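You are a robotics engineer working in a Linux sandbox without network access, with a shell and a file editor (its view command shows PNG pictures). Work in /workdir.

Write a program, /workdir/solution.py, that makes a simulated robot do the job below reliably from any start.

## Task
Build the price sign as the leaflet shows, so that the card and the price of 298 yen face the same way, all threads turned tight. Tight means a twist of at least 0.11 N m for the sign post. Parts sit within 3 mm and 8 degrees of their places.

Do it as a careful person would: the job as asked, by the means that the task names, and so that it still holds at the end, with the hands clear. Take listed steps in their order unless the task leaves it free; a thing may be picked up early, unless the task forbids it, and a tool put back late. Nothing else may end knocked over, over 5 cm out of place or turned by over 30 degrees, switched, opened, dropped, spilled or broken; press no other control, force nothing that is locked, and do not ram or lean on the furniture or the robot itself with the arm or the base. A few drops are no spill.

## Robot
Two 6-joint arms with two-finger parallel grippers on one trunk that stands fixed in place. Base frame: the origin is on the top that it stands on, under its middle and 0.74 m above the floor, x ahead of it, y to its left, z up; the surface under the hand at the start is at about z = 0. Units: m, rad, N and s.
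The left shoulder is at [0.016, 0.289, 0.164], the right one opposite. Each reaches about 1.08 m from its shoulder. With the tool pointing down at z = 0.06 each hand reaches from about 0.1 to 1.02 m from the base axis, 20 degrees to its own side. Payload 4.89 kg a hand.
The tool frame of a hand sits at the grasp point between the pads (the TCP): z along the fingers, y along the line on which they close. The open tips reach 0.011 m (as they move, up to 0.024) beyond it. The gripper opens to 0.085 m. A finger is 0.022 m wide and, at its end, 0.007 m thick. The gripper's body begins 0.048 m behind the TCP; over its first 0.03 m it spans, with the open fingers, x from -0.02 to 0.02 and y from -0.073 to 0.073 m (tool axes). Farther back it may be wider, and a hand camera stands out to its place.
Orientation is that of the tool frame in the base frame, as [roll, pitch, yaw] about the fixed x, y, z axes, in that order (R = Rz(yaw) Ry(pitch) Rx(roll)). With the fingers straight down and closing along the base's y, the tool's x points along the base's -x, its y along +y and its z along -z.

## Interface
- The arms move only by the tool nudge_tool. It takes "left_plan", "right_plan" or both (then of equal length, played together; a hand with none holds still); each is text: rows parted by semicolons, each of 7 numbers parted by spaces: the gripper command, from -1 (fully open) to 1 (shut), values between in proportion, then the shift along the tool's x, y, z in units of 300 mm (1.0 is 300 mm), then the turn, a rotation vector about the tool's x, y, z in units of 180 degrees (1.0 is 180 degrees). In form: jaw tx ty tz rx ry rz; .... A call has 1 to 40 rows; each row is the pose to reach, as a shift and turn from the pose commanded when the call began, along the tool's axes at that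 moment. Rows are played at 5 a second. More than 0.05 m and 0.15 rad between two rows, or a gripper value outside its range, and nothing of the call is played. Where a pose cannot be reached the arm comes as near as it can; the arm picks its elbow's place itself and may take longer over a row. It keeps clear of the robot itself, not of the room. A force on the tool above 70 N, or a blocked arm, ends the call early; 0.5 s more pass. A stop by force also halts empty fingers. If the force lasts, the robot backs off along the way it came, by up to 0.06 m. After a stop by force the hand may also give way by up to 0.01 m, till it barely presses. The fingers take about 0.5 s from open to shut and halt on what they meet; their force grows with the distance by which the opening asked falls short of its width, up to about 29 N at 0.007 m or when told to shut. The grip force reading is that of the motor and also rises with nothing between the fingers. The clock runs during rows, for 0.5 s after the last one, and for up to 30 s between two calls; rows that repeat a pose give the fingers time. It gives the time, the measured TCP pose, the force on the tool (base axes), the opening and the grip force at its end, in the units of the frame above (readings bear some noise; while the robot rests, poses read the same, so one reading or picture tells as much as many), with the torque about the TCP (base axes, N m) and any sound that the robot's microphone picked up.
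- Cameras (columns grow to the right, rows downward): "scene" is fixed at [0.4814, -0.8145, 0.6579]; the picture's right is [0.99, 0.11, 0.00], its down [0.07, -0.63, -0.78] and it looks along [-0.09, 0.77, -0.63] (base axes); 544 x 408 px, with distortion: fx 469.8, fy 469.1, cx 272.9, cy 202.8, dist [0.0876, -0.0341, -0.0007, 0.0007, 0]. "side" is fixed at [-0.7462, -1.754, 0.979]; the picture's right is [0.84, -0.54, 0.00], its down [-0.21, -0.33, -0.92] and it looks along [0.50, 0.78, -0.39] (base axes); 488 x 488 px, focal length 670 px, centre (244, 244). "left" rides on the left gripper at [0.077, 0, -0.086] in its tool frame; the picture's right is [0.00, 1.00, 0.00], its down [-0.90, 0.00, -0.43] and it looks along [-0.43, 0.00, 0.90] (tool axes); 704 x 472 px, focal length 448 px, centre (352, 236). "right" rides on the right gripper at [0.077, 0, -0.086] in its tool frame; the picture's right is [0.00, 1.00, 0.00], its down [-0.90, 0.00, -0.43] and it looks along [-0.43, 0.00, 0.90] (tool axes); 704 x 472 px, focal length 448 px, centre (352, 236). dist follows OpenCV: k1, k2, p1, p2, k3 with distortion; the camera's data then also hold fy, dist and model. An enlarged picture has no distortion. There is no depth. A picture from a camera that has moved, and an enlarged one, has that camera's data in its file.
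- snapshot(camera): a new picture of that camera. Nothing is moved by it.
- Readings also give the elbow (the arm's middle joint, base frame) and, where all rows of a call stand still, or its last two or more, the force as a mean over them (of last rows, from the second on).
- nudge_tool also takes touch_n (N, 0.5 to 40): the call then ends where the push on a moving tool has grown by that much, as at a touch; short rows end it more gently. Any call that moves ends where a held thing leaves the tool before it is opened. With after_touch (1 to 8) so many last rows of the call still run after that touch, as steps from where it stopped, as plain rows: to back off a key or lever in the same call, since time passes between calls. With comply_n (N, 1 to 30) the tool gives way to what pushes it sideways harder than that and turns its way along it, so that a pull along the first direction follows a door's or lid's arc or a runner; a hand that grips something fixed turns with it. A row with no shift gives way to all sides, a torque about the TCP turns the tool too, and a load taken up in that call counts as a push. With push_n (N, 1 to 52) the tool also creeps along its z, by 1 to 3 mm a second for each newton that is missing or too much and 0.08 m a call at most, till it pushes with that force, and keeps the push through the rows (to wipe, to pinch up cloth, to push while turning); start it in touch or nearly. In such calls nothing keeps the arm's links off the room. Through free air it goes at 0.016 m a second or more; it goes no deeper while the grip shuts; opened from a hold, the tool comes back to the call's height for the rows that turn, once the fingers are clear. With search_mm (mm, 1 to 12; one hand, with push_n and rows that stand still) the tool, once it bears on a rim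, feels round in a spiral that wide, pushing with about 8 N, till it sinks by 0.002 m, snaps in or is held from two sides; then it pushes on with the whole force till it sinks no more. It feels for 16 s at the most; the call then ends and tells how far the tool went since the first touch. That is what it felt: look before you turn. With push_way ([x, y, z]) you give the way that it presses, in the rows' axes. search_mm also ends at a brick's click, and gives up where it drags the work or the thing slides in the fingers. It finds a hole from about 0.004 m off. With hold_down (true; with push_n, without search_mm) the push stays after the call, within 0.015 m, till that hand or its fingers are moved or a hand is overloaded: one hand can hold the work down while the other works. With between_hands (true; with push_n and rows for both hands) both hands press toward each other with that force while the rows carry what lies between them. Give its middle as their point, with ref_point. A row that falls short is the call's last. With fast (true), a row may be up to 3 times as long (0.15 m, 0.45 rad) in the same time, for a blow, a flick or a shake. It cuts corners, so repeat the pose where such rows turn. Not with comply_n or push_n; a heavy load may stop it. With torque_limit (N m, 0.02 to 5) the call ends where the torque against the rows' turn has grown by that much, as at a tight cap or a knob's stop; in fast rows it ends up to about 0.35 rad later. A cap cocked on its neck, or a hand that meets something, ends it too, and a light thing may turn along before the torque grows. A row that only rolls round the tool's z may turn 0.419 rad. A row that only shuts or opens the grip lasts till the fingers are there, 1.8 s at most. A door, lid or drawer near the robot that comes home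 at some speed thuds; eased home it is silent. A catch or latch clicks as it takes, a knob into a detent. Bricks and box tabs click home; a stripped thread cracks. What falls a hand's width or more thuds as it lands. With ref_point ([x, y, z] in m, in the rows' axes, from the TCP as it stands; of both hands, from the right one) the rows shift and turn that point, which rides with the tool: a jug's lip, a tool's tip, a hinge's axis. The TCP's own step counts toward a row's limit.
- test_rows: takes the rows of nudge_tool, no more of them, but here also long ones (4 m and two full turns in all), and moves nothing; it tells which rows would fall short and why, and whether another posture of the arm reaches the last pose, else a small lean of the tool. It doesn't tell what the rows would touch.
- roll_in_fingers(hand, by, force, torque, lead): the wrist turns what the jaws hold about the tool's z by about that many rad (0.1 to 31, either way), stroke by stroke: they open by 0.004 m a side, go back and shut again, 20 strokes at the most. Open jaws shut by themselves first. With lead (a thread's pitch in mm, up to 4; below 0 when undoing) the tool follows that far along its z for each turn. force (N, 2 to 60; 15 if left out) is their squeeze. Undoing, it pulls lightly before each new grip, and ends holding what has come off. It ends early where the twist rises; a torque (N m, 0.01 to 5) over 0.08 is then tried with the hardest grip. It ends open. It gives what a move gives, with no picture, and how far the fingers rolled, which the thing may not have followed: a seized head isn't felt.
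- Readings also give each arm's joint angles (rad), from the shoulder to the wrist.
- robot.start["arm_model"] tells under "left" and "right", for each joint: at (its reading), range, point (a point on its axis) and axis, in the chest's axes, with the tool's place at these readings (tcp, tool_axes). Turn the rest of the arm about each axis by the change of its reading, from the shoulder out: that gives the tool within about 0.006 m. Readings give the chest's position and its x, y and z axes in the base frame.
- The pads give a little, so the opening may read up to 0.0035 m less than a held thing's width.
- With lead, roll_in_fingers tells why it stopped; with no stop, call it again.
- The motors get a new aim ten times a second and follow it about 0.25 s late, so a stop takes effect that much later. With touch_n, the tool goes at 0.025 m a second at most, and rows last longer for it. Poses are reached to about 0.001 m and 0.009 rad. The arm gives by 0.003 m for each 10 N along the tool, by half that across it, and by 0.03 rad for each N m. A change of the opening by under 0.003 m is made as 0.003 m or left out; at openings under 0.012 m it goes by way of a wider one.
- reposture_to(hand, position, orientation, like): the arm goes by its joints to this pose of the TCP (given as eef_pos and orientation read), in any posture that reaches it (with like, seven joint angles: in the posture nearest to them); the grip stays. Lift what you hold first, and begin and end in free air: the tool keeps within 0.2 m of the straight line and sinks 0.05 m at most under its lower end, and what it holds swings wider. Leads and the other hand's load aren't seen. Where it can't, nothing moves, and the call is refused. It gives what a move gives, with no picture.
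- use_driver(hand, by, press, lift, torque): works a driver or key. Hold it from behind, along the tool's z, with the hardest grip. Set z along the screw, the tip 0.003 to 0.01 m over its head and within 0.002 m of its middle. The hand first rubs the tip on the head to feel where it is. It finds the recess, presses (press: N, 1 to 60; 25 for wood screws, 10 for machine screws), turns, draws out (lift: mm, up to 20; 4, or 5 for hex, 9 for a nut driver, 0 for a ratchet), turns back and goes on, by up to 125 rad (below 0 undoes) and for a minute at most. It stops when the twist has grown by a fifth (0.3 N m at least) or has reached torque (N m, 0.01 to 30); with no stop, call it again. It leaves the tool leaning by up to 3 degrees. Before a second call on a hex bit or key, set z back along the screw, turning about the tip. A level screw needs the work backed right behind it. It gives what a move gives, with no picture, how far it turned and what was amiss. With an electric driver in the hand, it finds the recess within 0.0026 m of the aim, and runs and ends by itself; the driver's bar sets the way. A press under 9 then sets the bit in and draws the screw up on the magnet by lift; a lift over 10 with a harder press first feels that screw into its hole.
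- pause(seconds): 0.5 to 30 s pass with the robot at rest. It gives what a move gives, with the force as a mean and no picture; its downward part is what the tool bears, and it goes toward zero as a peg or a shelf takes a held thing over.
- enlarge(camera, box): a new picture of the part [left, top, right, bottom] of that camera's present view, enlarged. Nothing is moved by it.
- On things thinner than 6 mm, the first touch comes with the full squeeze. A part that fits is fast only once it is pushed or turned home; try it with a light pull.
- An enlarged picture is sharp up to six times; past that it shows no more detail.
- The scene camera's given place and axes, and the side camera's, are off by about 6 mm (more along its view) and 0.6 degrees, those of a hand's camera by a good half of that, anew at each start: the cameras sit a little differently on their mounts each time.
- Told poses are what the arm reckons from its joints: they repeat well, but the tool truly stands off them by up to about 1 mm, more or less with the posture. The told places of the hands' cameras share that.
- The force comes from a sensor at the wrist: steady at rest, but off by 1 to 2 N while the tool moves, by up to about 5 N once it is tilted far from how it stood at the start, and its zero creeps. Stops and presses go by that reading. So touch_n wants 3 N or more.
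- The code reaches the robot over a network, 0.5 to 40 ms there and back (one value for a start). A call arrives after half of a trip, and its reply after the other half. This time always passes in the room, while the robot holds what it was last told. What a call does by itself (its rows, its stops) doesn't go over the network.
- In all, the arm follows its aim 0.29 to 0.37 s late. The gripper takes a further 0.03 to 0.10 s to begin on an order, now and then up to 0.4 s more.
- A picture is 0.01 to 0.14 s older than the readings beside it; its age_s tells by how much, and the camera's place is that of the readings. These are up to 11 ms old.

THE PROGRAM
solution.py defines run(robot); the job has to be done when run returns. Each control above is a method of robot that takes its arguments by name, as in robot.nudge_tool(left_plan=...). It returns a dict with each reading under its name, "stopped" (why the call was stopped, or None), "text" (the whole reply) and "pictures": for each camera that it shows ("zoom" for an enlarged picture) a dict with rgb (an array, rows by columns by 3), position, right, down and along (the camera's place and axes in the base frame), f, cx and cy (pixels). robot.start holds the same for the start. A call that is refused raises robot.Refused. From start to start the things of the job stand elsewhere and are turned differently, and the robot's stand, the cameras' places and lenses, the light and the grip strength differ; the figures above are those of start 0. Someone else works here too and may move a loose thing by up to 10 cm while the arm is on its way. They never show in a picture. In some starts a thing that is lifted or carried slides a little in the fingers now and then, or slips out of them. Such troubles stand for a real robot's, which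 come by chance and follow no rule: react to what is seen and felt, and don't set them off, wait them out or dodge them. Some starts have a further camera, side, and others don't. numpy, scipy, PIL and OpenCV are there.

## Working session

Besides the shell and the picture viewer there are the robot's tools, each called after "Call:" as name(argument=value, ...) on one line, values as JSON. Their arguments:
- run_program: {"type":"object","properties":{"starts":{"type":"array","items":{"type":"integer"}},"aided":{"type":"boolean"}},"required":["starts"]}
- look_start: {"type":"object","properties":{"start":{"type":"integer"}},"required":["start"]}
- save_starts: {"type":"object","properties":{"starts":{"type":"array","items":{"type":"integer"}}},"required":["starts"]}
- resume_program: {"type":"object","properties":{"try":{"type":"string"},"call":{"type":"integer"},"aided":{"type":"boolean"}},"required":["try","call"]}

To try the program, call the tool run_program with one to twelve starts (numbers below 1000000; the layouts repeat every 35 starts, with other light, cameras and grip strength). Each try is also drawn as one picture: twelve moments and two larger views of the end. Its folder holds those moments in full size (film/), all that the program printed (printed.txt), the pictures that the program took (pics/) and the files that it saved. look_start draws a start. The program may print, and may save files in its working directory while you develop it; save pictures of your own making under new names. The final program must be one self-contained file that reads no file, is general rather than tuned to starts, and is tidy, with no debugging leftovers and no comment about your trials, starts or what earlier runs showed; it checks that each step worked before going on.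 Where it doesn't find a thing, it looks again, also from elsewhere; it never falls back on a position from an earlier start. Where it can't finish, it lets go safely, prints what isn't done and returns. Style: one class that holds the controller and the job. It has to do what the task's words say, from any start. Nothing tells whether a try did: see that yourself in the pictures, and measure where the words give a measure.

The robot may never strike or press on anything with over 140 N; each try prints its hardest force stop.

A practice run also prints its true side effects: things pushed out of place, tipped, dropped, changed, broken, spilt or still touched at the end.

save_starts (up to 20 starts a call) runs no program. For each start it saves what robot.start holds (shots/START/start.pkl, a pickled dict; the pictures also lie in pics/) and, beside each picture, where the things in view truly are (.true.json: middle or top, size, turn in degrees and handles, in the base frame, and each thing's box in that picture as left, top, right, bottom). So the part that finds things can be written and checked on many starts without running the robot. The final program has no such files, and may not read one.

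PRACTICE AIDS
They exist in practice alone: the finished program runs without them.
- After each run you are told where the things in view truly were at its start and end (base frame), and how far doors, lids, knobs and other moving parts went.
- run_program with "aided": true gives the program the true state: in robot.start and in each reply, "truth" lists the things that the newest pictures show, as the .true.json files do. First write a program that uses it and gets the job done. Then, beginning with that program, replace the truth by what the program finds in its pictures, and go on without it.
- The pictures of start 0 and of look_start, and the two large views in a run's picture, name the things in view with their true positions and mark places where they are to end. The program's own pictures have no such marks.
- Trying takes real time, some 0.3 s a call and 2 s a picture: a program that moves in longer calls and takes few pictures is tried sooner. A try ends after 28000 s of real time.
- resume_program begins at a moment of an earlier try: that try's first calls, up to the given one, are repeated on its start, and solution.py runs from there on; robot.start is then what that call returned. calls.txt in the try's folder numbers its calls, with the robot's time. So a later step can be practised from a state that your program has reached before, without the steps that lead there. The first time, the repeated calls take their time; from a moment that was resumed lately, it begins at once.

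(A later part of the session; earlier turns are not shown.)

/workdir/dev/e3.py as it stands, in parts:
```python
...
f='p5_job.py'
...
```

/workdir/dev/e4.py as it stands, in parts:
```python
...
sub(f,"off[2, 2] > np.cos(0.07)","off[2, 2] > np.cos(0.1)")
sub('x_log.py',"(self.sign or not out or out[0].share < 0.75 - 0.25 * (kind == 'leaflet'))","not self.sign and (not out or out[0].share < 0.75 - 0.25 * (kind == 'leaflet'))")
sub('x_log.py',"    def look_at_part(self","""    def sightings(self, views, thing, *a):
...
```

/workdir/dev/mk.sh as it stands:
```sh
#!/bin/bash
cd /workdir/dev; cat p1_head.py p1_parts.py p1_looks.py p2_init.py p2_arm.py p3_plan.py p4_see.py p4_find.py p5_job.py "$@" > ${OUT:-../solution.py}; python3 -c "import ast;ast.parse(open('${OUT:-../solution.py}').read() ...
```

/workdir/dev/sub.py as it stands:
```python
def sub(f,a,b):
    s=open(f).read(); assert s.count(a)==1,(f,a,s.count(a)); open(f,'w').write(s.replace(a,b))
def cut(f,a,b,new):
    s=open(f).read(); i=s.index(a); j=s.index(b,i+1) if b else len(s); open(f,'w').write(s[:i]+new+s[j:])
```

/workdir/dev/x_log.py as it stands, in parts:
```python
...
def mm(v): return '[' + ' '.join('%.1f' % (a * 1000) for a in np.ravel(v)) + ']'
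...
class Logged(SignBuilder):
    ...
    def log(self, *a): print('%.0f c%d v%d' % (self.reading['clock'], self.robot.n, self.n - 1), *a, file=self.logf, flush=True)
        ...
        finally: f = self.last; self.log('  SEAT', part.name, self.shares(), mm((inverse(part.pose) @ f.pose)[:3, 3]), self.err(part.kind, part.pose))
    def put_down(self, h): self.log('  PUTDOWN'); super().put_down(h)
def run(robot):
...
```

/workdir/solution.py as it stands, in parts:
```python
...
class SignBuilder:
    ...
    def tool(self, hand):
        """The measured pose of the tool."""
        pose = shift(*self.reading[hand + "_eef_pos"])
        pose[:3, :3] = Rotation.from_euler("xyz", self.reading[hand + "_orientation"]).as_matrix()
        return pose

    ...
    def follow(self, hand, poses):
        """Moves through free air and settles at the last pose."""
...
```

Call:
run_program(starts=[350,351,352,353,354,355,356,357,358,359,360,361])

```text
start 350: the program ran to its end; ended at 910 s after 362 calls; force stops 0; side effects: none; picture: runs/040_start350/film.png
truly, at the start (base frame, m): spacer tube middle [0.399, -0.117, 0.026], turned -67.0 degrees; red end cap middle [0.259, -0.307, 0.013], turned 79.0 degrees; spacer tube middle [0.275, -0.398, 0.026], turned -49.0 degrees; red end cap middle [0.441, -0.405, 0.013], turned 86.0 degrees; black price rail middle [0.102, 0.205, 0.011], turned -38.0 degrees; red card rail middle [0.159, -0.022, 0.011], turned -102.0 degrees; yen tile middle [0.288, 0.36, 0.034], turned -102.0 degrees; eight tile middle [0.267, 0.263, 0.034], turned -102.0 degrees; two tile middle [0.257, 0.214, 0.034], turned -102.0 degrees; nine tile middle [0.246, 0.165, 0.034], turned -102.0 degrees; croquette card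 middle [0.494, 0.186, 0.051], turned -94.0 degrees; orange offer flag middle [0.199, -0.269, 0.033], turned -168.0 degrees; sign post middle [0.376, -0.266, 0.088], turned 76.0 degrees; sign post middle [0.357, -0.344, 0.088], turned 76.0 degrees; price sign leaflet middle [0.603, -0.205, 0.133], turned -94.0 degrees; peg block middle [0.366, -0.305, 0.012], turned -104.0 degrees
truly, at the end (base frame, m): spacer tube middle [0.309, 0.065, 0.098], turned -70.0 degrees; red end cap middle [0.309, 0.065, 0.159], turned 138.0 degrees; spacer tube middle [0.306, -0.145, 0.098], turned 12.0 degrees; red end cap middle [0.306, -0.145, 0.159], turned -154.0 degrees; black price rail middle [0.307, -0.04, 0.061], turned -91.0 degrees; red card rail middle [0.308, -0.039, 0.135], turned -91.0 degrees; yen tile middle [0.306, -0.105, 0.084], turned -91.0 degrees; eight tile middle [0.307, -0.061, 0.084], turned -91.0 degrees; two tile middle [0.308, 0.024, 0.084], turned -91.0 degrees; nine tile middle [0.307, -0.019, 0.084], turned -91.0 degrees; croquette card middle [0.308, -0.04, 0.175], turned -91.0 degrees; orange offer flag middle [0.308, -0.04, 0.241], turned 89.0 degrees; sign post middle [0.309, 0.065, 0.086], turned 150.0 degrees; sign post middle [0.306, -0.145, 0.086], turned 119.0 degrees; tasting cup middle [0.294, -0.83, 0.025], turned 90.0 degrees; tasting cup middle [0.376, -0.83, 0.025], turned 90.0 degrees
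The sign is built.

start 351: the program ran to its end; ended at 1597 s after 596 calls; force stops 0; side effects: none; picture: runs/040_start351/film.png
truly, at the start (base frame, m): spacer tube middle [0.141, -0.2, 0.026], turned -151.0 degrees; red end cap middle [0.122, 0.128, 0.013], turned 9.0 degrees; spacer tube middle [0.187, 0.076, 0.026], turned -74.0 degrees; red end cap middle [0.38, -0.367, 0.013], turned -15.0 degrees; black price rail middle [0.016, 0.214, 0.011], turned 72.0 degrees; red card rail middle [0.207, -0.197, 0.011], turned -89.0 degrees; yen tile middle [0.27, 0.527, 0.034], turned -102.0 degrees; eight tile middle [0.249, 0.429, 0.034], turned -102.0 degrees; two tile middle [0.238, 0.381, 0.034], turned -102.0 degrees; nine tile middle [0.228, 0.332, 0.034], turned -102.0 degrees; croquette card middle [0.502, 0.392, 0.051], turned -92.0 degrees; orange offer flag middle [0.349, -0.306, 0.033], turned 156.0 degrees; sign post middle [0.34, -0.088, 0.088], turned 83.0 degrees; sign post middle [0.33, -0.167, 0.088], turned 83.0 degrees; price sign leaflet middle [0.531, -0.1, 0.133], turned -88.0 degrees; card rack middle [0.503, 0.392, 0.01], turned -92.0 degrees
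truly, at the end (base frame, m): spacer tube middle [0.32, 0.008, 0.098], turned -118.0 degrees; red end cap middle [0.309, 0.217, 0.159], turned 42.0 degrees; spacer tube middle [0.31, 0.218, 0.098], turned -72.0 degrees; red end cap middle [0.32, 0.008, 0.159], turned 108.0 degrees; black price rail middle [0.315, 0.113, 0.061], turned -87.0 degrees; red card rail middle [0.314, 0.113, 0.135], turned -87.0 degrees; yen tile middle [0.318, 0.049, 0.084], turned -87.0 degrees; eight tile middle [0.316, 0.091, 0.084], turned -87.0 degrees; two tile middle [0.311, 0.178, 0.084], turned -87.0 degrees; nine tile middle [0.314, 0.135, 0.084], turned -87.0 degrees; croquette card middle [0.314, 0.113, 0.175], turned -87.0 degrees; orange offer flag middle [0.315, 0.113, 0.241], turned -87.0 degrees; sign post middle [0.309, 0.218, 0.086], turned 92.0 degrees; sign post middle [0.32, 0.008, 0.086], turned 122.0 degrees; tasting cup middle [0.294, -0.68, 0.025], turned 90.0 degrees; tasting cup middle [0.376, -0.68, 0.025], turned 90.0 degrees
black rail: the black rail sits too far askew in the fingers
tile 8: the fingers met something on their way to the tile 8
tile 8: the fingers met something on their way to the tile 8
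The sign is built.

start 352: the program ran to its end; ended at 867 s after 350 calls; force stops 0; side effects: none; picture: runs/040_start352/film.png
truly, at the start (base frame, m): spacer tube middle [0.254, 0.071, 0.026], turned -137.0 degrees; red end cap middle [0.149, -0.272, 0.013], turned 55.0 degrees; spacer tube middle [0.254, -0.061, 0.026], turned -138.0 degrees; red end cap middle [0.478, -0.349, 0.013], turned 105.0 degrees; black price rail middle [0.157, 0.187, 0.011], turned 86.0 degrees; red card rail middle [0.139, -0.096, 0.011], turned -120.0 degrees; yen tile middle [0.319, 0.503, 0.034], turned -84.0 degrees; eight tile middle [0.329, 0.404, 0.034], turned -84.0 degrees; two tile middle [0.334, 0.354, 0.034], turned -84.0 degrees; nine tile middle [0.339, 0.304, 0.034], turned -84.0 degrees; croquette card middle [0.468, 0.393, 0.051], turned -53.0 degrees; orange offer flag middle [0.278, -0.109, 0.033], turned -180.0 degrees; sign post middle [0.471, -0.046, 0.088], turned 86.0 degrees; sign post middle [0.465, -0.126, 0.088], turned 86.0 degrees; price sign leaflet middle [0.639, -0.073, 0.133], turned -84.0 degrees; card rack middle [0.469, 0.394, 0.01], turned -53.0 degrees
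truly, at the end (base frame, m): spacer tube middle [0.365, 0.215, 0.098], turned -168.0 degrees; red end cap middle [0.365, 0.216, 0.159], turned 51.0 degrees; spacer tube middle [0.358, 0.005, 0.098], turned -139.0 degrees; red end cap middle [0.358, 0.006, 0.159], turned 74.0 degrees; black price rail middle [0.361, 0.111, 0.061], turned 88.0 degrees; red card rail middle [0.362, 0.111, 0.135], turned -92.0 degrees; yen tile middle [0.36, 0.047, 0.084], turned -92.0 degrees; eight tile middle [0.361, 0.089, 0.084], turned -92.0 degrees; two tile middle [0.364, 0.176, 0.084], turned -92.0 degrees; nine tile middle [0.363, 0.133, 0.084], turned -92.0 degrees; croquette card middle [0.361, 0.111, 0.175], turned -92.0 degrees; orange offer flag middle [0.361, 0.11, 0.241], turned 88.0 degrees; sign post middle [0.365, 0.216, 0.086], turned 118.0 degrees; sign post middle [0.358, 0.006, 0.086], turned -73.0 degrees; tasting cup middle [0.344, -0.68, 0.025], turned 90.0 degrees; clay teapot middle [0.193, -0.807, 0.032], turned 0.0 degrees
The sign is built.

start 353: the program ran to its end; ended at 1062 s after 410 calls; force stops 0; side effects: none; picture: runs/040_start353/film.png
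truly, at the start (base frame, m): spacer tube middle [0.116, -0.267, 0.026], turned -95.0 degrees; red end cap middle [0.295, -0.352, 0.013], turned -152.0 degrees; spacer tube middle [0.266, -0.267, 0.026], turned -77.0 degrees; red end cap middle [0.318, -0.274, 0.013], turned -94.0 degrees; black price rail middle [0.176, -0.096, 0.011], turned -105.0 degrees; red card rail middle [0.266, -0.118, 0.011], turned -95.0 degrees; yen tile middle [0.236, 0.382, 0.034], turned -95.0 degrees; eight tile middle [0.228, 0.282, 0.034], turned -95.0 degrees; two tile middle [0.224, 0.232, 0.034], turned -95.0 degrees; nine tile middle [0.22, 0.183, 0.034], turned -95.0 degrees; croquette card middle [0.385, 0.273, 0.051], turned -122.0 degrees; orange offer flag middle [0.201, -0.287, 0.033], turned -91.0 degrees; sign post middle [0.383, -0.208, 0.088], turned 90.0 degrees; sign post middle [0.383, -0.288, 0.088], turned 90.0 degrees; price sign leaflet middle [0.614, -0.113, 0.133], turned -92.0 degrees; peg block middle [0.383, -0.248, 0.012], turned -90.0 degrees
truly, at the end (base frame, m): spacer tube middle [0.362, -0.096, 0.098], turned -62.0 degrees; red end cap middle [0.362, -0.096, 0.159], turned -28.0 degrees; spacer tube middle [0.35, 0.114, 0.098], turned -72.0 degrees; red end cap middle [0.35, 0.113, 0.159], turned -1.0 degrees; black price rail middle [0.356, 0.009, 0.061], turned -86.0 degrees; red card rail middle [0.356, 0.008, 0.135], turned -86.0 degrees; yen tile middle [0.36, -0.055, 0.084], turned -86.0 degrees; eight tile middle [0.357, -0.012, 0.084], turned -86.0 degrees; two tile middle [0.352, 0.074, 0.084], turned -87.0 degrees; nine tile middle [0.354, 0.031, 0.084], turned -86.0 degrees; croquette card middle [0.356, 0.008, 0.175], turned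 -86.0 degrees; orange offer flag middle [0.355, 0.009, 0.241], turned -86.0 degrees; sign post middle [0.349, 0.114, 0.086], turned 109.0 degrees; sign post middle [0.362, -0.096, 0.086], turned 62.0 degrees; tasting cup middle [0.344, -0.78, 0.025], turned 90.0 degrees; tasting cup middle [0.262, -0.78, 0.025], turned 90.0 degrees
The sign is built.

start 354: the program ran to its end; ended at 943 s after 384 calls; force stops 0; side effects: none; picture: runs/040_start354/film.png
truly, at the start (base frame, m): spacer tube middle [0.15, -0.054, 0.026], turned -14.0 degrees; red end cap middle [0.304, -0.169, 0.013], turned -166.0 degrees; spacer tube middle [0.355, -0.321, 0.026], turned 109.0 degrees; red end cap middle [0.46, 0.009, 0.013], turned -157.0 degrees; black price rail middle [0.099, 0.203, 0.011], turned 32.0 degrees; red card rail middle [0.249, -0.024, 0.011], turned -92.0 degrees; yen tile middle [0.233, 0.542, 0.034], turned -75.0 degrees; eight tile middle [0.259, 0.445, 0.034], turned -75.0 degrees; two tile middle [0.273, 0.397, 0.034], turned -75.0 degrees; nine tile middle [0.286, 0.349, 0.034], turned -75.0 degrees; croquette card middle [0.431, 0.412, 0.051], turned -123.0 degrees; orange offer flag middle [0.327, -0.112, 0.033], turned -37.0 degrees; sign post middle [0.442, -0.126, 0.088], turned 92.0 degrees; sign post middle [0.444, -0.206, 0.088], turned 92.0 degrees; price sign leaflet middle [0.62, -0.037, 0.133], turned -98.0 degrees; card rack middle [0.432, 0.412, 0.01], turned -123.0 degrees
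truly, at the end (base frame, m): spacer tube middle [0.36, 0.215, 0.098], turned -15.0 degrees; red end cap middle [0.36, 0.005, 0.159], turned -166.0 degrees; spacer tube middle [0.36, 0.005, 0.098], turned 79.0 degrees; red end cap middle [0.36, 0.215, 0.159], turned 173.0 degrees; black price rail middle [0.36, 0.11, 0.061], turned 90.0 degrees; red card rail middle [0.36, 0.11, 0.135], turned -90.0 degrees; yen tile middle [0.361, 0.046, 0.084], turned -90.0 degrees; eight tile middle [0.36, 0.088, 0.084], turned -89.0 degrees; two tile middle [0.36, 0.175, 0.084], turned -90.0 degrees; nine tile middle [0.36, 0.132, 0.084], turned -89.0 degrees; croquette card middle [0.361, 0.11, 0.175], turned -90.0 degrees; orange offer flag middle [0.361, 0.111, 0.241], turned -90.0 degrees; sign post middle [0.36, 0.215, 0.086], turned 149.0 degrees; sign post middle [0.36, 0.005, 0.086], turned 124.0 degrees; tasting cup middle [0.344, -0.68, 0.025], turned 90.0 degrees; clay teapot middle [0.193, -0.807, 0.032], turned 0.0 degrees
The sign is built.

start 355: the program ran to its end; ended at 980 s after 429 calls; force stops 0; side effects: none; picture: runs/040_start355/film.png
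truly, at the start (base frame, m): spacer tube middle [0.505, -0.38, 0.026], turned 22.0 degrees; red end cap middle [0.498, -0.083, 0.013], turned 99.0 degrees; spacer tube middle [0.433, -0.386, 0.026], turned -163.0 degrees; red end cap middle [0.466, -0.237, 0.013], turned -168.0 degrees; black price rail middle [0.194, 0.495, 0.011], turned 108.0 degrees; red card rail middle [0.19, -0.031, 0.011], turned 52.0 degrees; yen tile middle [0.315, 0.487, 0.034], turned -82.0 degrees; eight tile middle [0.328, 0.388, 0.034], turned -82.0 degrees; two tile middle [0.335, 0.338, 0.034], turned -82.0 degrees; nine tile middle [0.341, 0.289, 0.034], turned -82.0 degrees; croquette card middle [0.541, 0.297, 0.051], turned -83.0 degrees; orange offer flag middle [0.132, -0.178, 0.033], turned 10.0 degrees; sign post middle [0.379, -0.073, 0.088], turned 88.0 degrees; sign post middle [0.376, -0.153, 0.088], turned 88.0 degrees; price sign leaflet middle [0.632, -0.066, 0.133], turned -88.0 degrees; card rack middle [0.542, 0.298, 0.01], turned -83.0 degrees
truly, at the end (base frame, m): spacer tube middle [0.356, 0.004, 0.098], turned 20.0 degrees; red end cap middle [0.362, 0.214, 0.159], turned 7.0 degrees; spacer tube middle [0.363, 0.215, 0.098], turned -165.0 degrees; red end cap middle [0.356, 0.004, 0.159], turned 159.0 degrees; black price rail middle [0.359, 0.11, 0.061], turned -92.0 degrees; red card rail middle [0.359, 0.11, 0.135], turned 89.0 degrees; yen tile middle [0.357, 0.045, 0.084], turned -92.0 degrees; eight tile middle [0.358, 0.088, 0.084], turned -92.0 degrees; two tile middle [0.361, 0.174, 0.084], turned -92.0 degrees; nine tile middle [0.36, 0.132, 0.084], turned -92.0 degrees; croquette card middle [0.36, 0.11, 0.175], turned -91.0 degrees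; orange offer flag middle [0.362, 0.109, 0.241], turned 89.0 degrees; sign post middle [0.362, 0.214, 0.086], turned 119.0 degrees; sign post middle [0.356, 0.005, 0.086], turned 119.0 degrees; tasting cup middle [0.344, -0.68, 0.025], turned 90.0 degrees; clay teapot middle [0.193, -0.807, 0.032], turned 0.0 degrees
The sign is built.

start 356: the program ran to its end; ended at 1117 s after 476 calls; force stops 0; side effects: none; picture: runs/040_start356/film.png
truly, at the start (base frame, m): spacer tube middle [0.306, -0.256, 0.026], turned 98.0 degrees; red end cap middle [0.439, -0.278, 0.013], turned -179.0 degrees; spacer tube middle [0.371, -0.331, 0.026], turned -123.0 degrees; red end cap middle [0.294, -0.094, 0.013], turned -112.0 degrees; black price rail middle [0.241, 0.335, 0.011], turned -87.0 degrees; red card rail middle [0.445, 0.189, 0.011], turned -86.0 degrees; yen tile middle [0.35, 0.526, 0.034], turned -92.0 degrees; eight tile middle [0.346, 0.426, 0.034], turned -92.0 degrees; two tile middle [0.344, 0.376, 0.034], turned -92.0 degrees; nine tile middle [0.342, 0.326, 0.034], turned -92.0 degrees; croquette card middle [0.436, 0.429, 0.051], turned -87.0 degrees; orange offer flag middle [0.294, -0.323, 0.033], turned -50.0 degrees; sign post middle [0.414, -0.134, 0.088], turned 114.0 degrees; sign post middle [0.446, -0.207, 0.088], turned 114.0 degrees; price sign leaflet middle [0.639, -0.103, 0.133], turned -87.0 degrees; card rack middle [0.437, 0.429, 0.01], turned -87.0 degrees
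truly, at the end (base frame, m): spacer tube middle [0.361, 0.218, 0.101], turned 102.0 degrees; red end cap middle [0.373, 0.008, 0.16], turned 155.0 degrees; spacer tube middle [0.373, 0.008, 0.098], turned -150.0 degrees; red end cap middle [0.361, 0.218, 0.162], turned -138.0 degrees; black price rail middle [0.367, 0.113, 0.063], turned 93.0 degrees; red card rail middle [0.367, 0.113, 0.137], turned -87.0 degrees; yen tile middle [0.37, 0.049, 0.085], turned -87.0 degrees; eight tile middle [0.368, 0.092, 0.085], turned -87.0 degrees; two tile middle [0.363, 0.177, 0.087], turned -87.0 degrees; nine tile middle [0.365, 0.134, 0.086], turned -87.0 degrees; croquette card middle [0.367, 0.112, 0.177], turned -87.0 degrees; orange offer flag middle [0.367, 0.111, 0.242], turned 93.0 degrees; sign post middle [0.361, 0.218, 0.089], turned -75.0 degrees; sign post middle [0.373, 0.008, 0.086], turned 124.0 degrees; tasting cup middle [0.344, -0.68, 0.025], turned 90.0 degrees; clay teapot middle [0.193, -0.807, 0.032], turned 0.0 degrees
black rail: the left arm did not get there (out of reach)
tube: the tube did not stay in its place
The sign is built.

start 357: the program ran to its end; ended at 982 s after 420 calls; force stops 0; side effects: none; picture: runs/040_start357/film.png
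truly, at the start (base frame, m): spacer tube middle [0.363, -0.203, 0.026], turned -61.0 degrees; red end cap middle [0.451, -0.025, 0.013], turned 47.0 degrees; spacer tube middle [0.129, -0.288, 0.026], turned -130.0 degrees; red end cap middle [0.321, -0.277, 0.013], turned -124.0 degrees; black price rail middle [0.196, 0.087, 0.011], turned -108.0 degrees; red card rail middle [0.266, -0.103, 0.011], turned -176.0 degrees; yen tile middle [0.289, 0.55, 0.034], turned -80.0 degrees; eight tile middle [0.307, 0.451, 0.034], turned -80.0 degrees; two tile middle [0.315, 0.402, 0.034], turned -80.0 degrees; nine tile middle [0.324, 0.353, 0.034], turned -80.0 degrees; croquette card middle [0.471, 0.398, 0.051], turned -62.0 degrees; orange offer flag middle [0.393, -0.278, 0.033], turned 17.0 degrees; sign post middle [0.433, -0.124, 0.088], turned 95.0 degrees; sign post middle [0.44, -0.204, 0.088], turned 95.0 degrees; price sign leaflet middle [0.628, -0.065, 0.133], turned -94.0 degrees; card rack middle [0.472, 0.398, 0.01], turned -62.0 degrees
truly, at the end (base frame, m): spacer tube middle [0.36, 0.215, 0.098], turned -66.0 degrees; red end cap middle [0.36, 0.215, 0.159], turned 16.0 degrees; spacer tube middle [0.36, 0.005, 0.098], turned -101.0 degrees; red end cap middle [0.36, 0.005, 0.159], turned -34.0 degrees; black price rail middle [0.359, 0.11, 0.061], turned -90.0 degrees; red card rail middle [0.36, 0.11, 0.135], turned 90.0 degrees; yen tile middle [0.36, 0.046, 0.084], turned -90.0 degrees; eight tile middle [0.359, 0.089, 0.084], turned -90.0 degrees; two tile middle [0.359, 0.175, 0.084], turned -90.0 degrees; nine tile middle [0.359, 0.132, 0.084], turned -90.0 degrees; croquette card middle [0.36, 0.11, 0.175], turned -90.0 degrees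; orange offer flag middle [0.36, 0.11, 0.241], turned 90.0 degrees; sign post middle [0.359, 0.215, 0.086], turned 150.0 degrees; sign post middle [0.36, 0.005, 0.086], turned 120.0 degrees; tasting cup middle [0.344, -0.68, 0.025], turned 90.0 degrees; clay teapot middle [0.193, -0.807, 0.032], turned 0.0 degrees
flag: the right arm did not get there (stopped in row 12 (right hand): the held thing left the tool; the commanded pose is now the measured one)
The sign is built.

start 358: the program ran to its end; ended at 1023 s after 391 calls; force stops 0; side effects: none; picture: runs/040_start358/film.png
truly, at the start (base frame, m): spacer tube middle [0.158, -0.006, 0.026], turned -173.0 degrees; red end cap middle [0.407, -0.383, 0.013], turned -31.0 degrees; spacer tube middle [0.241, -0.074, 0.026], turned 1.0 degrees; red end cap middle [0.313, -0.375, 0.013], turned 92.0 degrees; black price rail middle [0.16, 0.229, 0.011], turned -125.0 degrees; red card rail middle [0.117, -0.235, 0.011], turned 110.0 degrees; yen tile middle [0.3, 0.394, 0.034], turned -82.0 degrees; eight tile middle [0.314, 0.295, 0.034], turned -82.0 degrees; two tile middle [0.321, 0.246, 0.034], turned -82.0 degrees; nine tile middle [0.328, 0.196, 0.034], turned -82.0 degrees; croquette card middle [0.49, 0.17, 0.051], turned -70.0 degrees; orange offer flag middle [0.239, -0.293, 0.033], turned -149.0 degrees; sign post middle [0.382, -0.213, 0.088], turned 104.0 degrees; sign post middle [0.401, -0.291, 0.088], turned 104.0 degrees; price sign leaflet middle [0.623, -0.174, 0.133], turned -81.0 degrees; card rack middle [0.491, 0.171, 0.01], turned -70.0 degrees
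truly, at the end (base frame, m): spacer tube middle [0.359, -0.094, 0.098], turned -173.0 degrees; red end cap middle [0.359, -0.094, 0.159], turned -61.0 degrees; spacer tube middle [0.361, 0.115, 0.098], turned 0.0 degrees; red end cap middle [0.36, 0.116, 0.159], turned 62.0 degrees; black price rail middle [0.36, 0.011, 0.061], turned 90.0 degrees; red card rail middle [0.36, 0.011, 0.135], turned 90.0 degrees; yen tile middle [0.359, -0.053, 0.084], turned -91.0 degrees; eight tile middle [0.36, -0.011, 0.084], turned -90.0 degrees; two tile middle [0.36, 0.075, 0.084], turned -90.0 degrees; nine tile middle [0.36, 0.032, 0.084], turned -90.0 degrees; croquette card middle [0.36, 0.011, 0.175], turned -90.0 degrees; orange offer flag middle [0.36, 0.011, 0.241], turned -90.0 degrees; sign post middle [0.36, 0.116, 0.086], turned 120.0 degrees; sign post middle [0.359, -0.094, 0.086], turned 90.0 degrees; tasting cup middle [0.344, -0.78, 0.025], turned 90.0 degrees; tasting cup middle [0.262, -0.78, 0.025], turned 90.0 degrees
black rail: the left arm did not get there (out of reach)
The sign is built.

start 359: the program ran to its end; ended at 1196 s after 463 calls; force stops 0; side effects: none; picture: runs/040_start359/film.png
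truly, at the start (base frame, m): spacer tube middle [0.202, -0.014, 0.026], turned 139.0 degrees; red end cap middle [0.315, -0.358, 0.013], turned 141.0 degrees; spacer tube middle [0.192, 0.098, 0.026], turned 144.0 degrees; red end cap middle [0.252, -0.319, 0.013], turned 135.0 degrees; black price rail middle [0.163, 0.254, 0.011], turned 74.0 degrees; red card rail middle [0.27, -0.062, 0.011], turned -88.0 degrees; yen tile middle [0.302, 0.479, 0.034], turned -83.0 degrees; eight tile middle [0.314, 0.38, 0.034], turned -83.0 degrees; two tile middle [0.321, 0.33, 0.034], turned -83.0 degrees; nine tile middle [0.327, 0.28, 0.034], turned -83.0 degrees; croquette card middle [0.517, 0.216, 0.051], turned -124.0 degrees; orange offer flag middle [0.368, -0.391, 0.033], turned -65.0 degrees; sign post middle [0.394, -0.176, 0.088], turned 71.0 degrees; sign post middle [0.368, -0.251, 0.088], turned 71.0 degrees; price sign leaflet middle [0.586, -0.178, 0.133], turned -94.0 degrees; card rack middle [0.518, 0.216, 0.01], turned -124.0 degrees
truly, at the end (base frame, m): spacer tube middle [0.514, 0.05, 0.011], turned -75.0 degrees; red end cap middle [0.36, -0.043, 0.157], turned 111.0 degrees; spacer tube middle [0.359, 0.166, 0.098], turned 118.0 degrees; red end cap middle [0.359, 0.165, 0.16], turned 105.0 degrees; black price rail middle [0.359, 0.061, 0.061], turned -90.0 degrees; red card rail middle [0.36, 0.061, 0.129], turned 90.0 degrees; yen tile middle [0.36, -0.004, 0.084], turned -90.0 degrees; eight tile middle [0.36, 0.04, 0.084], turned -90.0 degrees; two tile middle [0.359, 0.125, 0.084], turned -90.0 degrees; nine tile middle [0.359, 0.082, 0.084], turned -90.0 degrees; croquette card middle [0.36, 0.059, 0.169], turned -90.0 degrees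; orange offer flag middle [0.36, 0.06, 0.235], turned 91.0 degrees; sign post middle [0.359, 0.166, 0.086], turned 90.0 degrees; sign post middle [0.36, -0.044, 0.086], turned 123.0 degrees; tasting cup middle [0.344, -0.73, 0.025], turned 90.0 degrees; tasting cup middle [0.262, -0.73, 0.025], turned 90.0 degrees
black rail: the left arm did not get there (out of reach)
red rail: the left arm did not get there (stopped in row 7 (left hand): the held thing left the tool; the commanded pose is now the measured one)
The sign is built.

start 360: the program ran to its end; ended at 1881 s after 754 calls; force stops 0; side effects: none; picture: runs/040_start360/film.png
truly, at the start (base frame, m): spacer tube middle [0.4, -0.409, 0.026], turned -91.0 degrees; red end cap middle [0.147, -0.206, 0.013], turned -91.0 degrees; spacer tube middle [0.492, -0.477, 0.026], turned 24.0 degrees; red end cap middle [0.506, -0.272, 0.013], turned 16.0 degrees; black price rail middle [0.459, -0.054, 0.011], turned -83.0 degrees; red card rail middle [0.171, -0.094, 0.011], turned 31.0 degrees; yen tile middle [0.303, 0.29, 0.034], turned -98.0 degrees; eight tile middle [0.289, 0.191, 0.034], turned -98.0 degrees; two tile middle [0.282, 0.142, 0.034], turned -98.0 degrees; nine tile middle [0.275, 0.092, 0.034], turned -98.0 degrees; croquette card middle [0.488, 0.193, 0.051], turned -100.0 degrees; orange offer flag middle [0.33, -0.6, 0.033], turned 0.0 degrees; sign post middle [0.301, -0.354, 0.088], turned 92.0 degrees; sign post middle [0.304, -0.434, 0.088], turned 92.0 degrees; price sign leaflet middle [0.643, -0.203, 0.133], turned -91.0 degrees; card rack middle [0.489, 0.192, 0.01], turned -100.0 degrees
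truly, at the end (base frame, m): spacer tube middle [0.361, 0.015, 0.098], turned -33.0 degrees; red end cap middle [0.361, 0.015, 0.159], turned -122.0 degrees; spacer tube middle [0.359, -0.196, 0.098], turned 114.0 degrees; red end cap middle [0.359, -0.195, 0.159], turned -75.0 degrees; black price rail middle [0.36, -0.09, 0.061], turned -90.0 degrees; red card rail middle [0.36, -0.09, 0.135], turned 90.0 degrees; yen tile middle [0.359, -0.154, 0.084], turned -90.0 degrees; eight tile middle [0.36, -0.111, 0.084], turned -90.0 degrees; two tile middle [0.36, -0.025, 0.084], turned -90.0 degrees; nine tile middle [0.36, -0.069, 0.084], turned -90.0 degrees; croquette card middle [0.482, 0.186, 0.051], turned -100.0 degrees; orange offer flag middle [0.33, -0.6, 0.033], turned 0.0 degrees; sign post middle [0.361, 0.015, 0.086], turned 148.0 degrees; sign post middle [0.359, -0.195, 0.086], turned 135.0 degrees; tasting cup middle [0.344, -0.88, 0.025], turned 90.0 degrees; tasting cup middle [0.262, -0.88, 0.025], turned 90.0 degrees
card: the right arm did not get there (out of reach)
card: the right arm did not get there (out of reach)
card: the right arm did not get there (out of reach)
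card: the right arm did not get there (out of reach)
card: the right arm did not get there (out of reach)
card: the right arm did not get there (out of reach)
card: the right arm did not get there (out of reach)
card: the right arm did not get there (out of reach)
card: the right arm did not get there (out of reach)
card: the right arm did not get there (out of reach)
Giving up: the card could not be mounted.
Not done: card, flag.

start 361: the program ran to its end; ended at 953 s after 379 calls; force stops 0; side effects: none; picture: runs/040_start361/film.png
truly, at the start (base frame, m): spacer tube middle [0.463, -0.296, 0.026], turned 2.0 degrees; red end cap middle [0.354, -0.223, 0.013], turned -172.0 degrees; spacer tube middle [0.336, -0.296, 0.026], turned 31.0 degrees; red end cap middle [0.254, -0.345, 0.013], turned 51.0 degrees; black price rail middle [0.245, -0.009, 0.011], turned 72.0 degrees; red card rail middle [0.084, -0.2, 0.011], turned 12.0 degrees; yen tile middle [0.235, 0.368, 0.034], turned -93.0 degrees; eight tile middle [0.229, 0.268, 0.034], turned -93.0 degrees; two tile middle [0.226, 0.218, 0.034], turned -93.0 degrees; nine tile middle [0.223, 0.168, 0.034], turned -93.0 degrees; croquette card middle [0.516, 0.294, 0.051], turned -102.0 degrees; orange offer flag middle [0.134, -0.304, 0.033], turned 51.0 degrees; sign post middle [0.481, -0.12, 0.088], turned 87.0 degrees; sign post middle [0.477, -0.2, 0.088], turned 87.0 degrees; price sign leaflet middle [0.646, -0.112, 0.133], turned -88.0 degrees; peg block middle [0.479, -0.16, 0.012], turned -93.0 degrees
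truly, at the end (base frame, m): spacer tube middle [0.36, -0.094, 0.098], turned 62.0 degrees; red end cap middle [0.36, 0.116, 0.159], turned 162.0 degrees; spacer tube middle [0.36, 0.115, 0.098], turned 95.0 degrees; red end cap middle [0.36, -0.094, 0.159], turned 21.0 degrees; black price rail middle [0.36, 0.011, 0.061], turned 90.0 degrees; red card rail middle [0.36, 0.01, 0.135], turned -90.0 degrees; yen tile middle [0.359, -0.053, 0.084], turned -90.0 degrees; eight tile middle [0.36, -0.01, 0.084], turned -90.0 degrees; two tile middle [0.36, 0.075, 0.084], turned -90.0 degrees; nine tile middle [0.359, 0.032, 0.084], turned -90.0 degrees; croquette card middle [0.36, 0.01, 0.175], turned -90.0 degrees; orange offer flag middle [0.36, 0.01, 0.241], turned 90.0 degrees; sign post middle [0.36, 0.116, 0.086], turned 91.0 degrees; sign post middle [0.36, -0.094, 0.086], turned 58.0 degrees; tasting cup middle [0.344, -0.78, 0.025], turned 90.0 degrees; tasting cup middle [0.262, -0.78, 0.025], turned 90.0 degrees
The sign is built.
```

View /workdir/runs/040_start359/film.png

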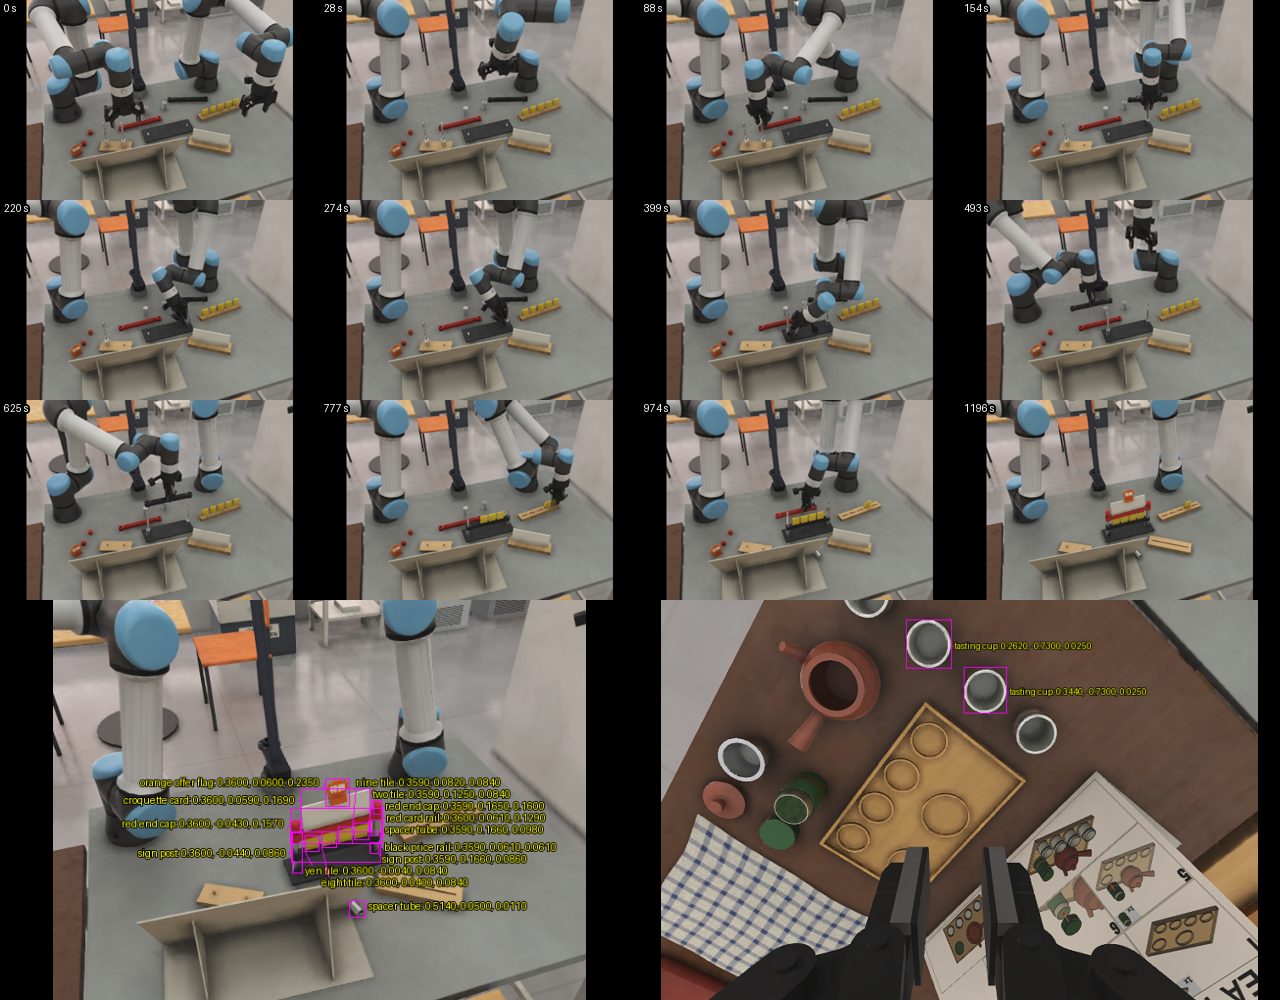

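```bash
cd /workdir/runs; ls 040_start359/pics | wc -l; ls 040_start359/pics | head -4; cat 040_start359/pics/$(ls 040_start359/pics | grep json | sed -n 5p) | head -c 600; echo; sed -n 100,112p 040_start356/calls.txt
```

```text
210
000_left.json
000_left.png
000_right.json
000_right.png
{"position": [0.2396, -0.0199, 0.5189], "right": [-0.3906, 0.9205, -0.0049], "down": [0.9205, 0.3907, 0.0027], "along": [0.0044, -0.0034, -1.0], "f": 448.2, "cx": 352.0, "cy": 236.0, "age_s": 0.023}
100 193.2 s nudge_tool
101 194.8 s nudge_tool
102 194.8 s snapshot
103 197.3 s nudge_tool
104 198.3 s pause
105 199.3 s pause
106 200.3 s pause
107 201.3 s pause
108 202.3 s pause
109 203.5 s nudge_tool
110 204.7 s nudge_tool
111 205.7 s pause
112 206.9 s nudge_tool
```

```bash
cd /workdir/dev; cp ../solution.py bak/final1.py; cat lg2.sh; python3 - <<'E'
from sub import *
sub('x_log.py','''    def put_down(self, h):''','''    def follow(self, h, poses):
        try: super().follow(h, poses)
        except Trouble as t:
            self.log('  FOLLOW', mm(poses[-1][:3, 3]), 'z', poses[-1][:3, 2].round(2), 'at', mm(self.tool(h)[:3, 3]), [f.name for f in traceback.extract_stack()[-6:-1] if f.name != 'tagged'], 'TEXT', self.reading['text'][:400].replace('\\n', ' '))
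            pickle.dump(dict(poses=poses, hand=h, reading={k: v for k, v in self.reading.items() if k not in ('pictures', 'truth')}), open('follow%03d.pk' % self.robot.n, 'wb')); raise
    def put_down(self, h):''')
E
./mk.sh x_log.py
```

```text
#!/bin/bash
for d in /workdir/runs/$1*; do echo "== $(basename $d)"; grep -E "TROUBLE|FAIL|DONE|SOUGHT|NOTSEEN|ASIDE|force on|${2:-zzzz}" $d/log.txt | cut -d' ' -f2- | sed -E 's/; looking again//; s/; the commanded.*//; s/\[[^]]*\] ->/->/; s/the (left|right) arm did not get there/NGT/;s/\(stopped in row [0-9]+ \([a-z]* hand\)://; s/true-est/te/; s/^c[0-9]+ //; s/ on None//; s/TROUBLE/!/' | cut -c1-${W:-115} | uniq | head -${N:-30}; done
```

Call:
run_program(starts=[351,356,358,359,360], aided=true)

```text
start 351: the program ran to its end; ended at 2198 s after 732 calls; force stops 5, the hardest at 96 N; side effects: none; picture: runs/041_start351/film.png
truly, at the start (base frame, m): spacer tube middle [0.141, -0.2, 0.026], turned -151.0 degrees; red end cap middle [0.122, 0.128, 0.013], turned 9.0 degrees; spacer tube middle [0.187, 0.076, 0.026], turned -74.0 degrees; red end cap middle [0.38, -0.367, 0.013], turned -15.0 degrees; black price rail middle [0.016, 0.214, 0.011], turned 72.0 degrees; red card rail middle [0.207, -0.197, 0.011], turned -89.0 degrees; yen tile middle [0.27, 0.527, 0.034], turned -102.0 degrees; eight tile middle [0.249, 0.429, 0.034], turned -102.0 degrees; two tile middle [0.238, 0.381, 0.034], turned -102.0 degrees; nine tile middle [0.228, 0.332, 0.034], turned -102.0 degrees; croquette card middle [0.502, 0.392, 0.051], turned -92.0 degrees; orange offer flag middle [0.349, -0.306, 0.033], turned 156.0 degrees; sign post middle [0.34, -0.088, 0.088], turned 83.0 degrees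; sign post middle [0.33, -0.167, 0.088], turned 83.0 degrees; price sign leaflet middle [0.531, -0.1, 0.133], turned -88.0 degrees; card rack middle [0.503, 0.392, 0.01], turned -92.0 degrees
truly, at the end (base frame, m): spacer tube middle [0.141, -0.2, 0.026], turned -151.0 degrees; red end cap middle [0.122, 0.128, 0.013], turned 9.0 degrees; spacer tube middle [0.187, 0.076, 0.026], turned -74.0 degrees; red end cap middle [0.38, -0.367, 0.013], turned -15.0 degrees; black price rail middle [0.315, 0.112, 0.061], turned 92.0 degrees; red card rail middle [0.207, -0.197, 0.011], turned -89.0 degrees; yen tile middle [0.159, -0.009, 0.028], turned 90.0 degrees; eight tile middle [0.317, 0.048, 0.084], turned -88.0 degrees; two tile middle [0.313, 0.177, 0.084], turned -88.0 degrees; nine tile middle [0.314, 0.134, 0.084], turned -88.0 degrees; croquette card middle [0.502, 0.392, 0.051], turned -92.0 degrees; orange offer flag middle [0.349, -0.306, 0.033], turned 156.0 degrees; sign post middle [0.311, 0.217, 0.086], turned 122.0 degrees; sign post middle [0.319, 0.008, 0.086], turned 123.0 degrees; tasting cup middle [0.294, -0.68, 0.025], turned 90.0 degrees; tasting cup middle [0.376, -0.68, 0.025], turned 90.0 degrees

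start 356: the program ran to its end; ended at 976 s after 399 calls; force stops 0; side effects: none; picture: runs/041_start356/film.png
truly, at the start (base frame, m): spacer tube middle [0.306, -0.256, 0.026], turned 98.0 degrees; red end cap middle [0.439, -0.278, 0.013], turned -179.0 degrees; spacer tube middle [0.371, -0.331, 0.026], turned -123.0 degrees; red end cap middle [0.294, -0.094, 0.013], turned -112.0 degrees; black price rail middle [0.241, 0.335, 0.011], turned -87.0 degrees; red card rail middle [0.445, 0.189, 0.011], turned -86.0 degrees; yen tile middle [0.35, 0.526, 0.034], turned -92.0 degrees; eight tile middle [0.346, 0.426, 0.034], turned -92.0 degrees; two tile middle [0.344, 0.376, 0.034], turned -92.0 degrees; nine tile middle [0.342, 0.326, 0.034], turned -92.0 degrees; croquette card middle [0.436, 0.429, 0.051], turned -87.0 degrees; orange offer flag middle [0.294, -0.323, 0.033], turned -50.0 degrees; sign post middle [0.414, -0.134, 0.088], turned 114.0 degrees; sign post middle [0.446, -0.207, 0.088], turned 114.0 degrees; price sign leaflet middle [0.639, -0.103, 0.133], turned -87.0 degrees; card rack middle [0.437, 0.429, 0.01], turned -87.0 degrees
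truly, at the end (base frame, m): spacer tube middle [0.359, 0.215, 0.098], turned 135.0 degrees; red end cap middle [0.36, 0.005, 0.159], turned 152.0 degrees; spacer tube middle [0.36, 0.006, 0.098], turned -154.0 degrees; red end cap middle [0.359, 0.215, 0.159], turned -141.0 degrees; black price rail middle [0.36, 0.111, 0.061], turned -90.0 degrees; red card rail middle [0.36, 0.11, 0.135], turned -90.0 degrees; yen tile middle [0.36, 0.047, 0.084], turned -90.0 degrees; eight tile middle [0.36, 0.089, 0.084], turned -90.0 degrees; two tile middle [0.36, 0.175, 0.084], turned -90.0 degrees; nine tile middle [0.36, 0.132, 0.084], turned -90.0 degrees; croquette card middle [0.36, 0.11, 0.175], turned -90.0 degrees; orange offer flag middle [0.36, 0.109, 0.241], turned 90.0 degrees; sign post middle [0.359, 0.215, 0.086], turned 150.0 degrees; sign post middle [0.36, 0.005, 0.086], turned 120.0 degrees; tasting cup middle [0.344, -0.68, 0.025], turned 90.0 degrees; clay teapot middle [0.193, -0.807, 0.032], turned 0.0 degrees

start 358: the program ran to its end; ended at 984 s after 385 calls; force stops 0; side effects: none; picture: runs/041_start358/film.png
truly, at the start (base frame, m): spacer tube middle [0.158, -0.006, 0.026], turned -173.0 degrees; red end cap middle [0.407, -0.383, 0.013], turned -31.0 degrees; spacer tube middle [0.241, -0.074, 0.026], turned 1.0 degrees; red end cap middle [0.313, -0.375, 0.013], turned 92.0 degrees; black price rail middle [0.16, 0.229, 0.011], turned -125.0 degrees; red card rail middle [0.117, -0.235, 0.011], turned 110.0 degrees; yen tile middle [0.3, 0.394, 0.034], turned -82.0 degrees; eight tile middle [0.314, 0.295, 0.034], turned -82.0 degrees; two tile middle [0.321, 0.246, 0.034], turned -82.0 degrees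; nine tile middle [0.328, 0.196, 0.034], turned -82.0 degrees; croquette card middle [0.49, 0.17, 0.051], turned -70.0 degrees; orange offer flag middle [0.239, -0.293, 0.033], turned -149.0 degrees; sign post middle [0.382, -0.213, 0.088], turned 104.0 degrees; sign post middle [0.401, -0.291, 0.088], turned 104.0 degrees; price sign leaflet middle [0.623, -0.174, 0.133], turned -81.0 degrees; card rack middle [0.491, 0.171, 0.01], turned -70.0 degrees
truly, at the end (base frame, m): spacer tube middle [0.36, -0.095, 0.098], turned -171.0 degrees; red end cap middle [0.36, -0.095, 0.159], turned -61.0 degrees; spacer tube middle [0.359, 0.115, 0.098], turned 1.0 degrees; red end cap middle [0.359, 0.115, 0.159], turned 62.0 degrees; black price rail middle [0.36, 0.01, 0.061], turned -90.0 degrees; red card rail middle [0.36, 0.01, 0.135], turned 90.0 degrees; yen tile middle [0.361, -0.054, 0.084], turned -90.0 degrees; eight tile middle [0.36, -0.011, 0.084], turned -90.0 degrees; two tile middle [0.36, 0.074, 0.084], turned -90.0 degrees; nine tile middle [0.361, 0.031, 0.084], turned -90.0 degrees; croquette card middle [0.36, 0.01, 0.175], turned -90.0 degrees; orange offer flag middle [0.36, 0.01, 0.241], turned -90.0 degrees; sign post middle [0.359, 0.115, 0.086], turned 120.0 degrees; sign post middle [0.36, -0.095, 0.086], turned 90.0 degrees; tasting cup middle [0.344, -0.78, 0.025], turned 90.0 degrees; tasting cup middle [0.262, -0.78, 0.025], turned 90.0 degrees

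start 359: the program ran to its end; ended at 1031 s after 415 calls; force stops 0; side effects: none; picture: runs/041_start359/film.png
truly, at the start (base frame, m): spacer tube middle [0.202, -0.014, 0.026], turned 139.0 degrees; red end cap middle [0.315, -0.358, 0.013], turned 141.0 degrees; spacer tube middle [0.192, 0.098, 0.026], turned 144.0 degrees; red end cap middle [0.252, -0.319, 0.013], turned 135.0 degrees; black price rail middle [0.163, 0.254, 0.011], turned 74.0 degrees; red card rail middle [0.27, -0.062, 0.011], turned -88.0 degrees; yen tile middle [0.302, 0.479, 0.034], turned -83.0 degrees; eight tile middle [0.314, 0.38, 0.034], turned -83.0 degrees; two tile middle [0.321, 0.33, 0.034], turned -83.0 degrees; nine tile middle [0.327, 0.28, 0.034], turned -83.0 degrees; croquette card middle [0.517, 0.216, 0.051], turned -124.0 degrees; orange offer flag middle [0.368, -0.391, 0.033], turned -65.0 degrees; sign post middle [0.394, -0.176, 0.088], turned 71.0 degrees; sign post middle [0.368, -0.251, 0.088], turned 71.0 degrees; price sign leaflet middle [0.586, -0.178, 0.133], turned -94.0 degrees; card rack middle [0.518, 0.216, 0.01], turned -124.0 degrees
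truly, at the end (base frame, m): spacer tube middle [0.364, -0.044, 0.098], turned 139.0 degrees; red end cap middle [0.364, -0.045, 0.159], turned 111.0 degrees; spacer tube middle [0.361, 0.166, 0.098], turned 114.0 degrees; red end cap middle [0.361, 0.165, 0.159], turned 106.0 degrees; black price rail middle [0.363, 0.06, 0.061], turned 91.0 degrees; red card rail middle [0.362, 0.061, 0.135], turned -89.0 degrees; yen tile middle [0.363, -0.005, 0.084], turned -89.0 degrees; eight tile middle [0.363, 0.038, 0.084], turned -89.0 degrees; two tile middle [0.362, 0.124, 0.084], turned -89.0 degrees; nine tile middle [0.363, 0.082, 0.084], turned -89.0 degrees; croquette card middle [0.362, 0.06, 0.175], turned -90.0 degrees; orange offer flag middle [0.362, 0.061, 0.241], turned 91.0 degrees; sign post middle [0.361, 0.166, 0.086], turned 91.0 degrees; sign post middle [0.364, -0.044, 0.086], turned 122.0 degrees; tasting cup middle [0.344, -0.73, 0.025], turned 90.0 degrees; tasting cup middle [0.262, -0.73, 0.025], turned 90.0 degrees

start 360: the program ran to its end; ended at 1822 s after 710 calls; force stops 0; side effects: none; picture: runs/041_start360/film.png
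truly, at the start (base frame, m): spacer tube middle [0.4, -0.409, 0.026], turned -91.0 degrees; red end cap middle [0.147, -0.206, 0.013], turned -91.0 degrees; spacer tube middle [0.492, -0.477, 0.026], turned 24.0 degrees; red end cap middle [0.506, -0.272, 0.013], turned 16.0 degrees; black price rail middle [0.459, -0.054, 0.011], turned -83.0 degrees; red card rail middle [0.171, -0.094, 0.011], turned 31.0 degrees; yen tile middle [0.303, 0.29, 0.034], turned -98.0 degrees; eight tile middle [0.289, 0.191, 0.034], turned -98.0 degrees; two tile middle [0.282, 0.142, 0.034], turned -98.0 degrees; nine tile middle [0.275, 0.092, 0.034], turned -98.0 degrees; croquette card middle [0.488, 0.193, 0.051], turned -100.0 degrees; orange offer flag middle [0.33, -0.6, 0.033], turned 0.0 degrees; sign post middle [0.301, -0.354, 0.088], turned 92.0 degrees; sign post middle [0.304, -0.434, 0.088], turned 92.0 degrees; price sign leaflet middle [0.643, -0.203, 0.133], turned -91.0 degrees; card rack middle [0.489, 0.192, 0.01], turned -100.0 degrees
truly, at the end (base frame, m): spacer tube middle [0.36, 0.014, 0.098], turned -31.0 degrees; red end cap middle [0.36, 0.014, 0.159], turned -121.0 degrees; spacer tube middle [0.36, -0.196, 0.098], turned 113.0 degrees; red end cap middle [0.36, -0.196, 0.159], turned -74.0 degrees; black price rail middle [0.36, -0.091, 0.061], turned -90.0 degrees; red card rail middle [0.36, -0.09, 0.135], turned 90.0 degrees; yen tile middle [0.361, -0.155, 0.084], turned -90.0 degrees; eight tile middle [0.36, -0.112, 0.084], turned -90.0 degrees; two tile middle [0.36, -0.026, 0.084], turned -90.0 degrees; nine tile middle [0.36, -0.069, 0.084], turned -90.0 degrees; croquette card middle [0.485, 0.19, 0.051], turned -100.0 degrees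; orange offer flag middle [0.33, -0.6, 0.033], turned 0.0 degrees; sign post middle [0.36, 0.014, 0.086], turned 150.0 degrees; sign post middle [0.36, -0.196, 0.086], turned 50.0 degrees; tasting cup middle [0.344, -0.88, 0.025], turned 90.0 degrees; tasting cup middle [0.262, -0.88, 0.025], turned 90.0 degrees
```

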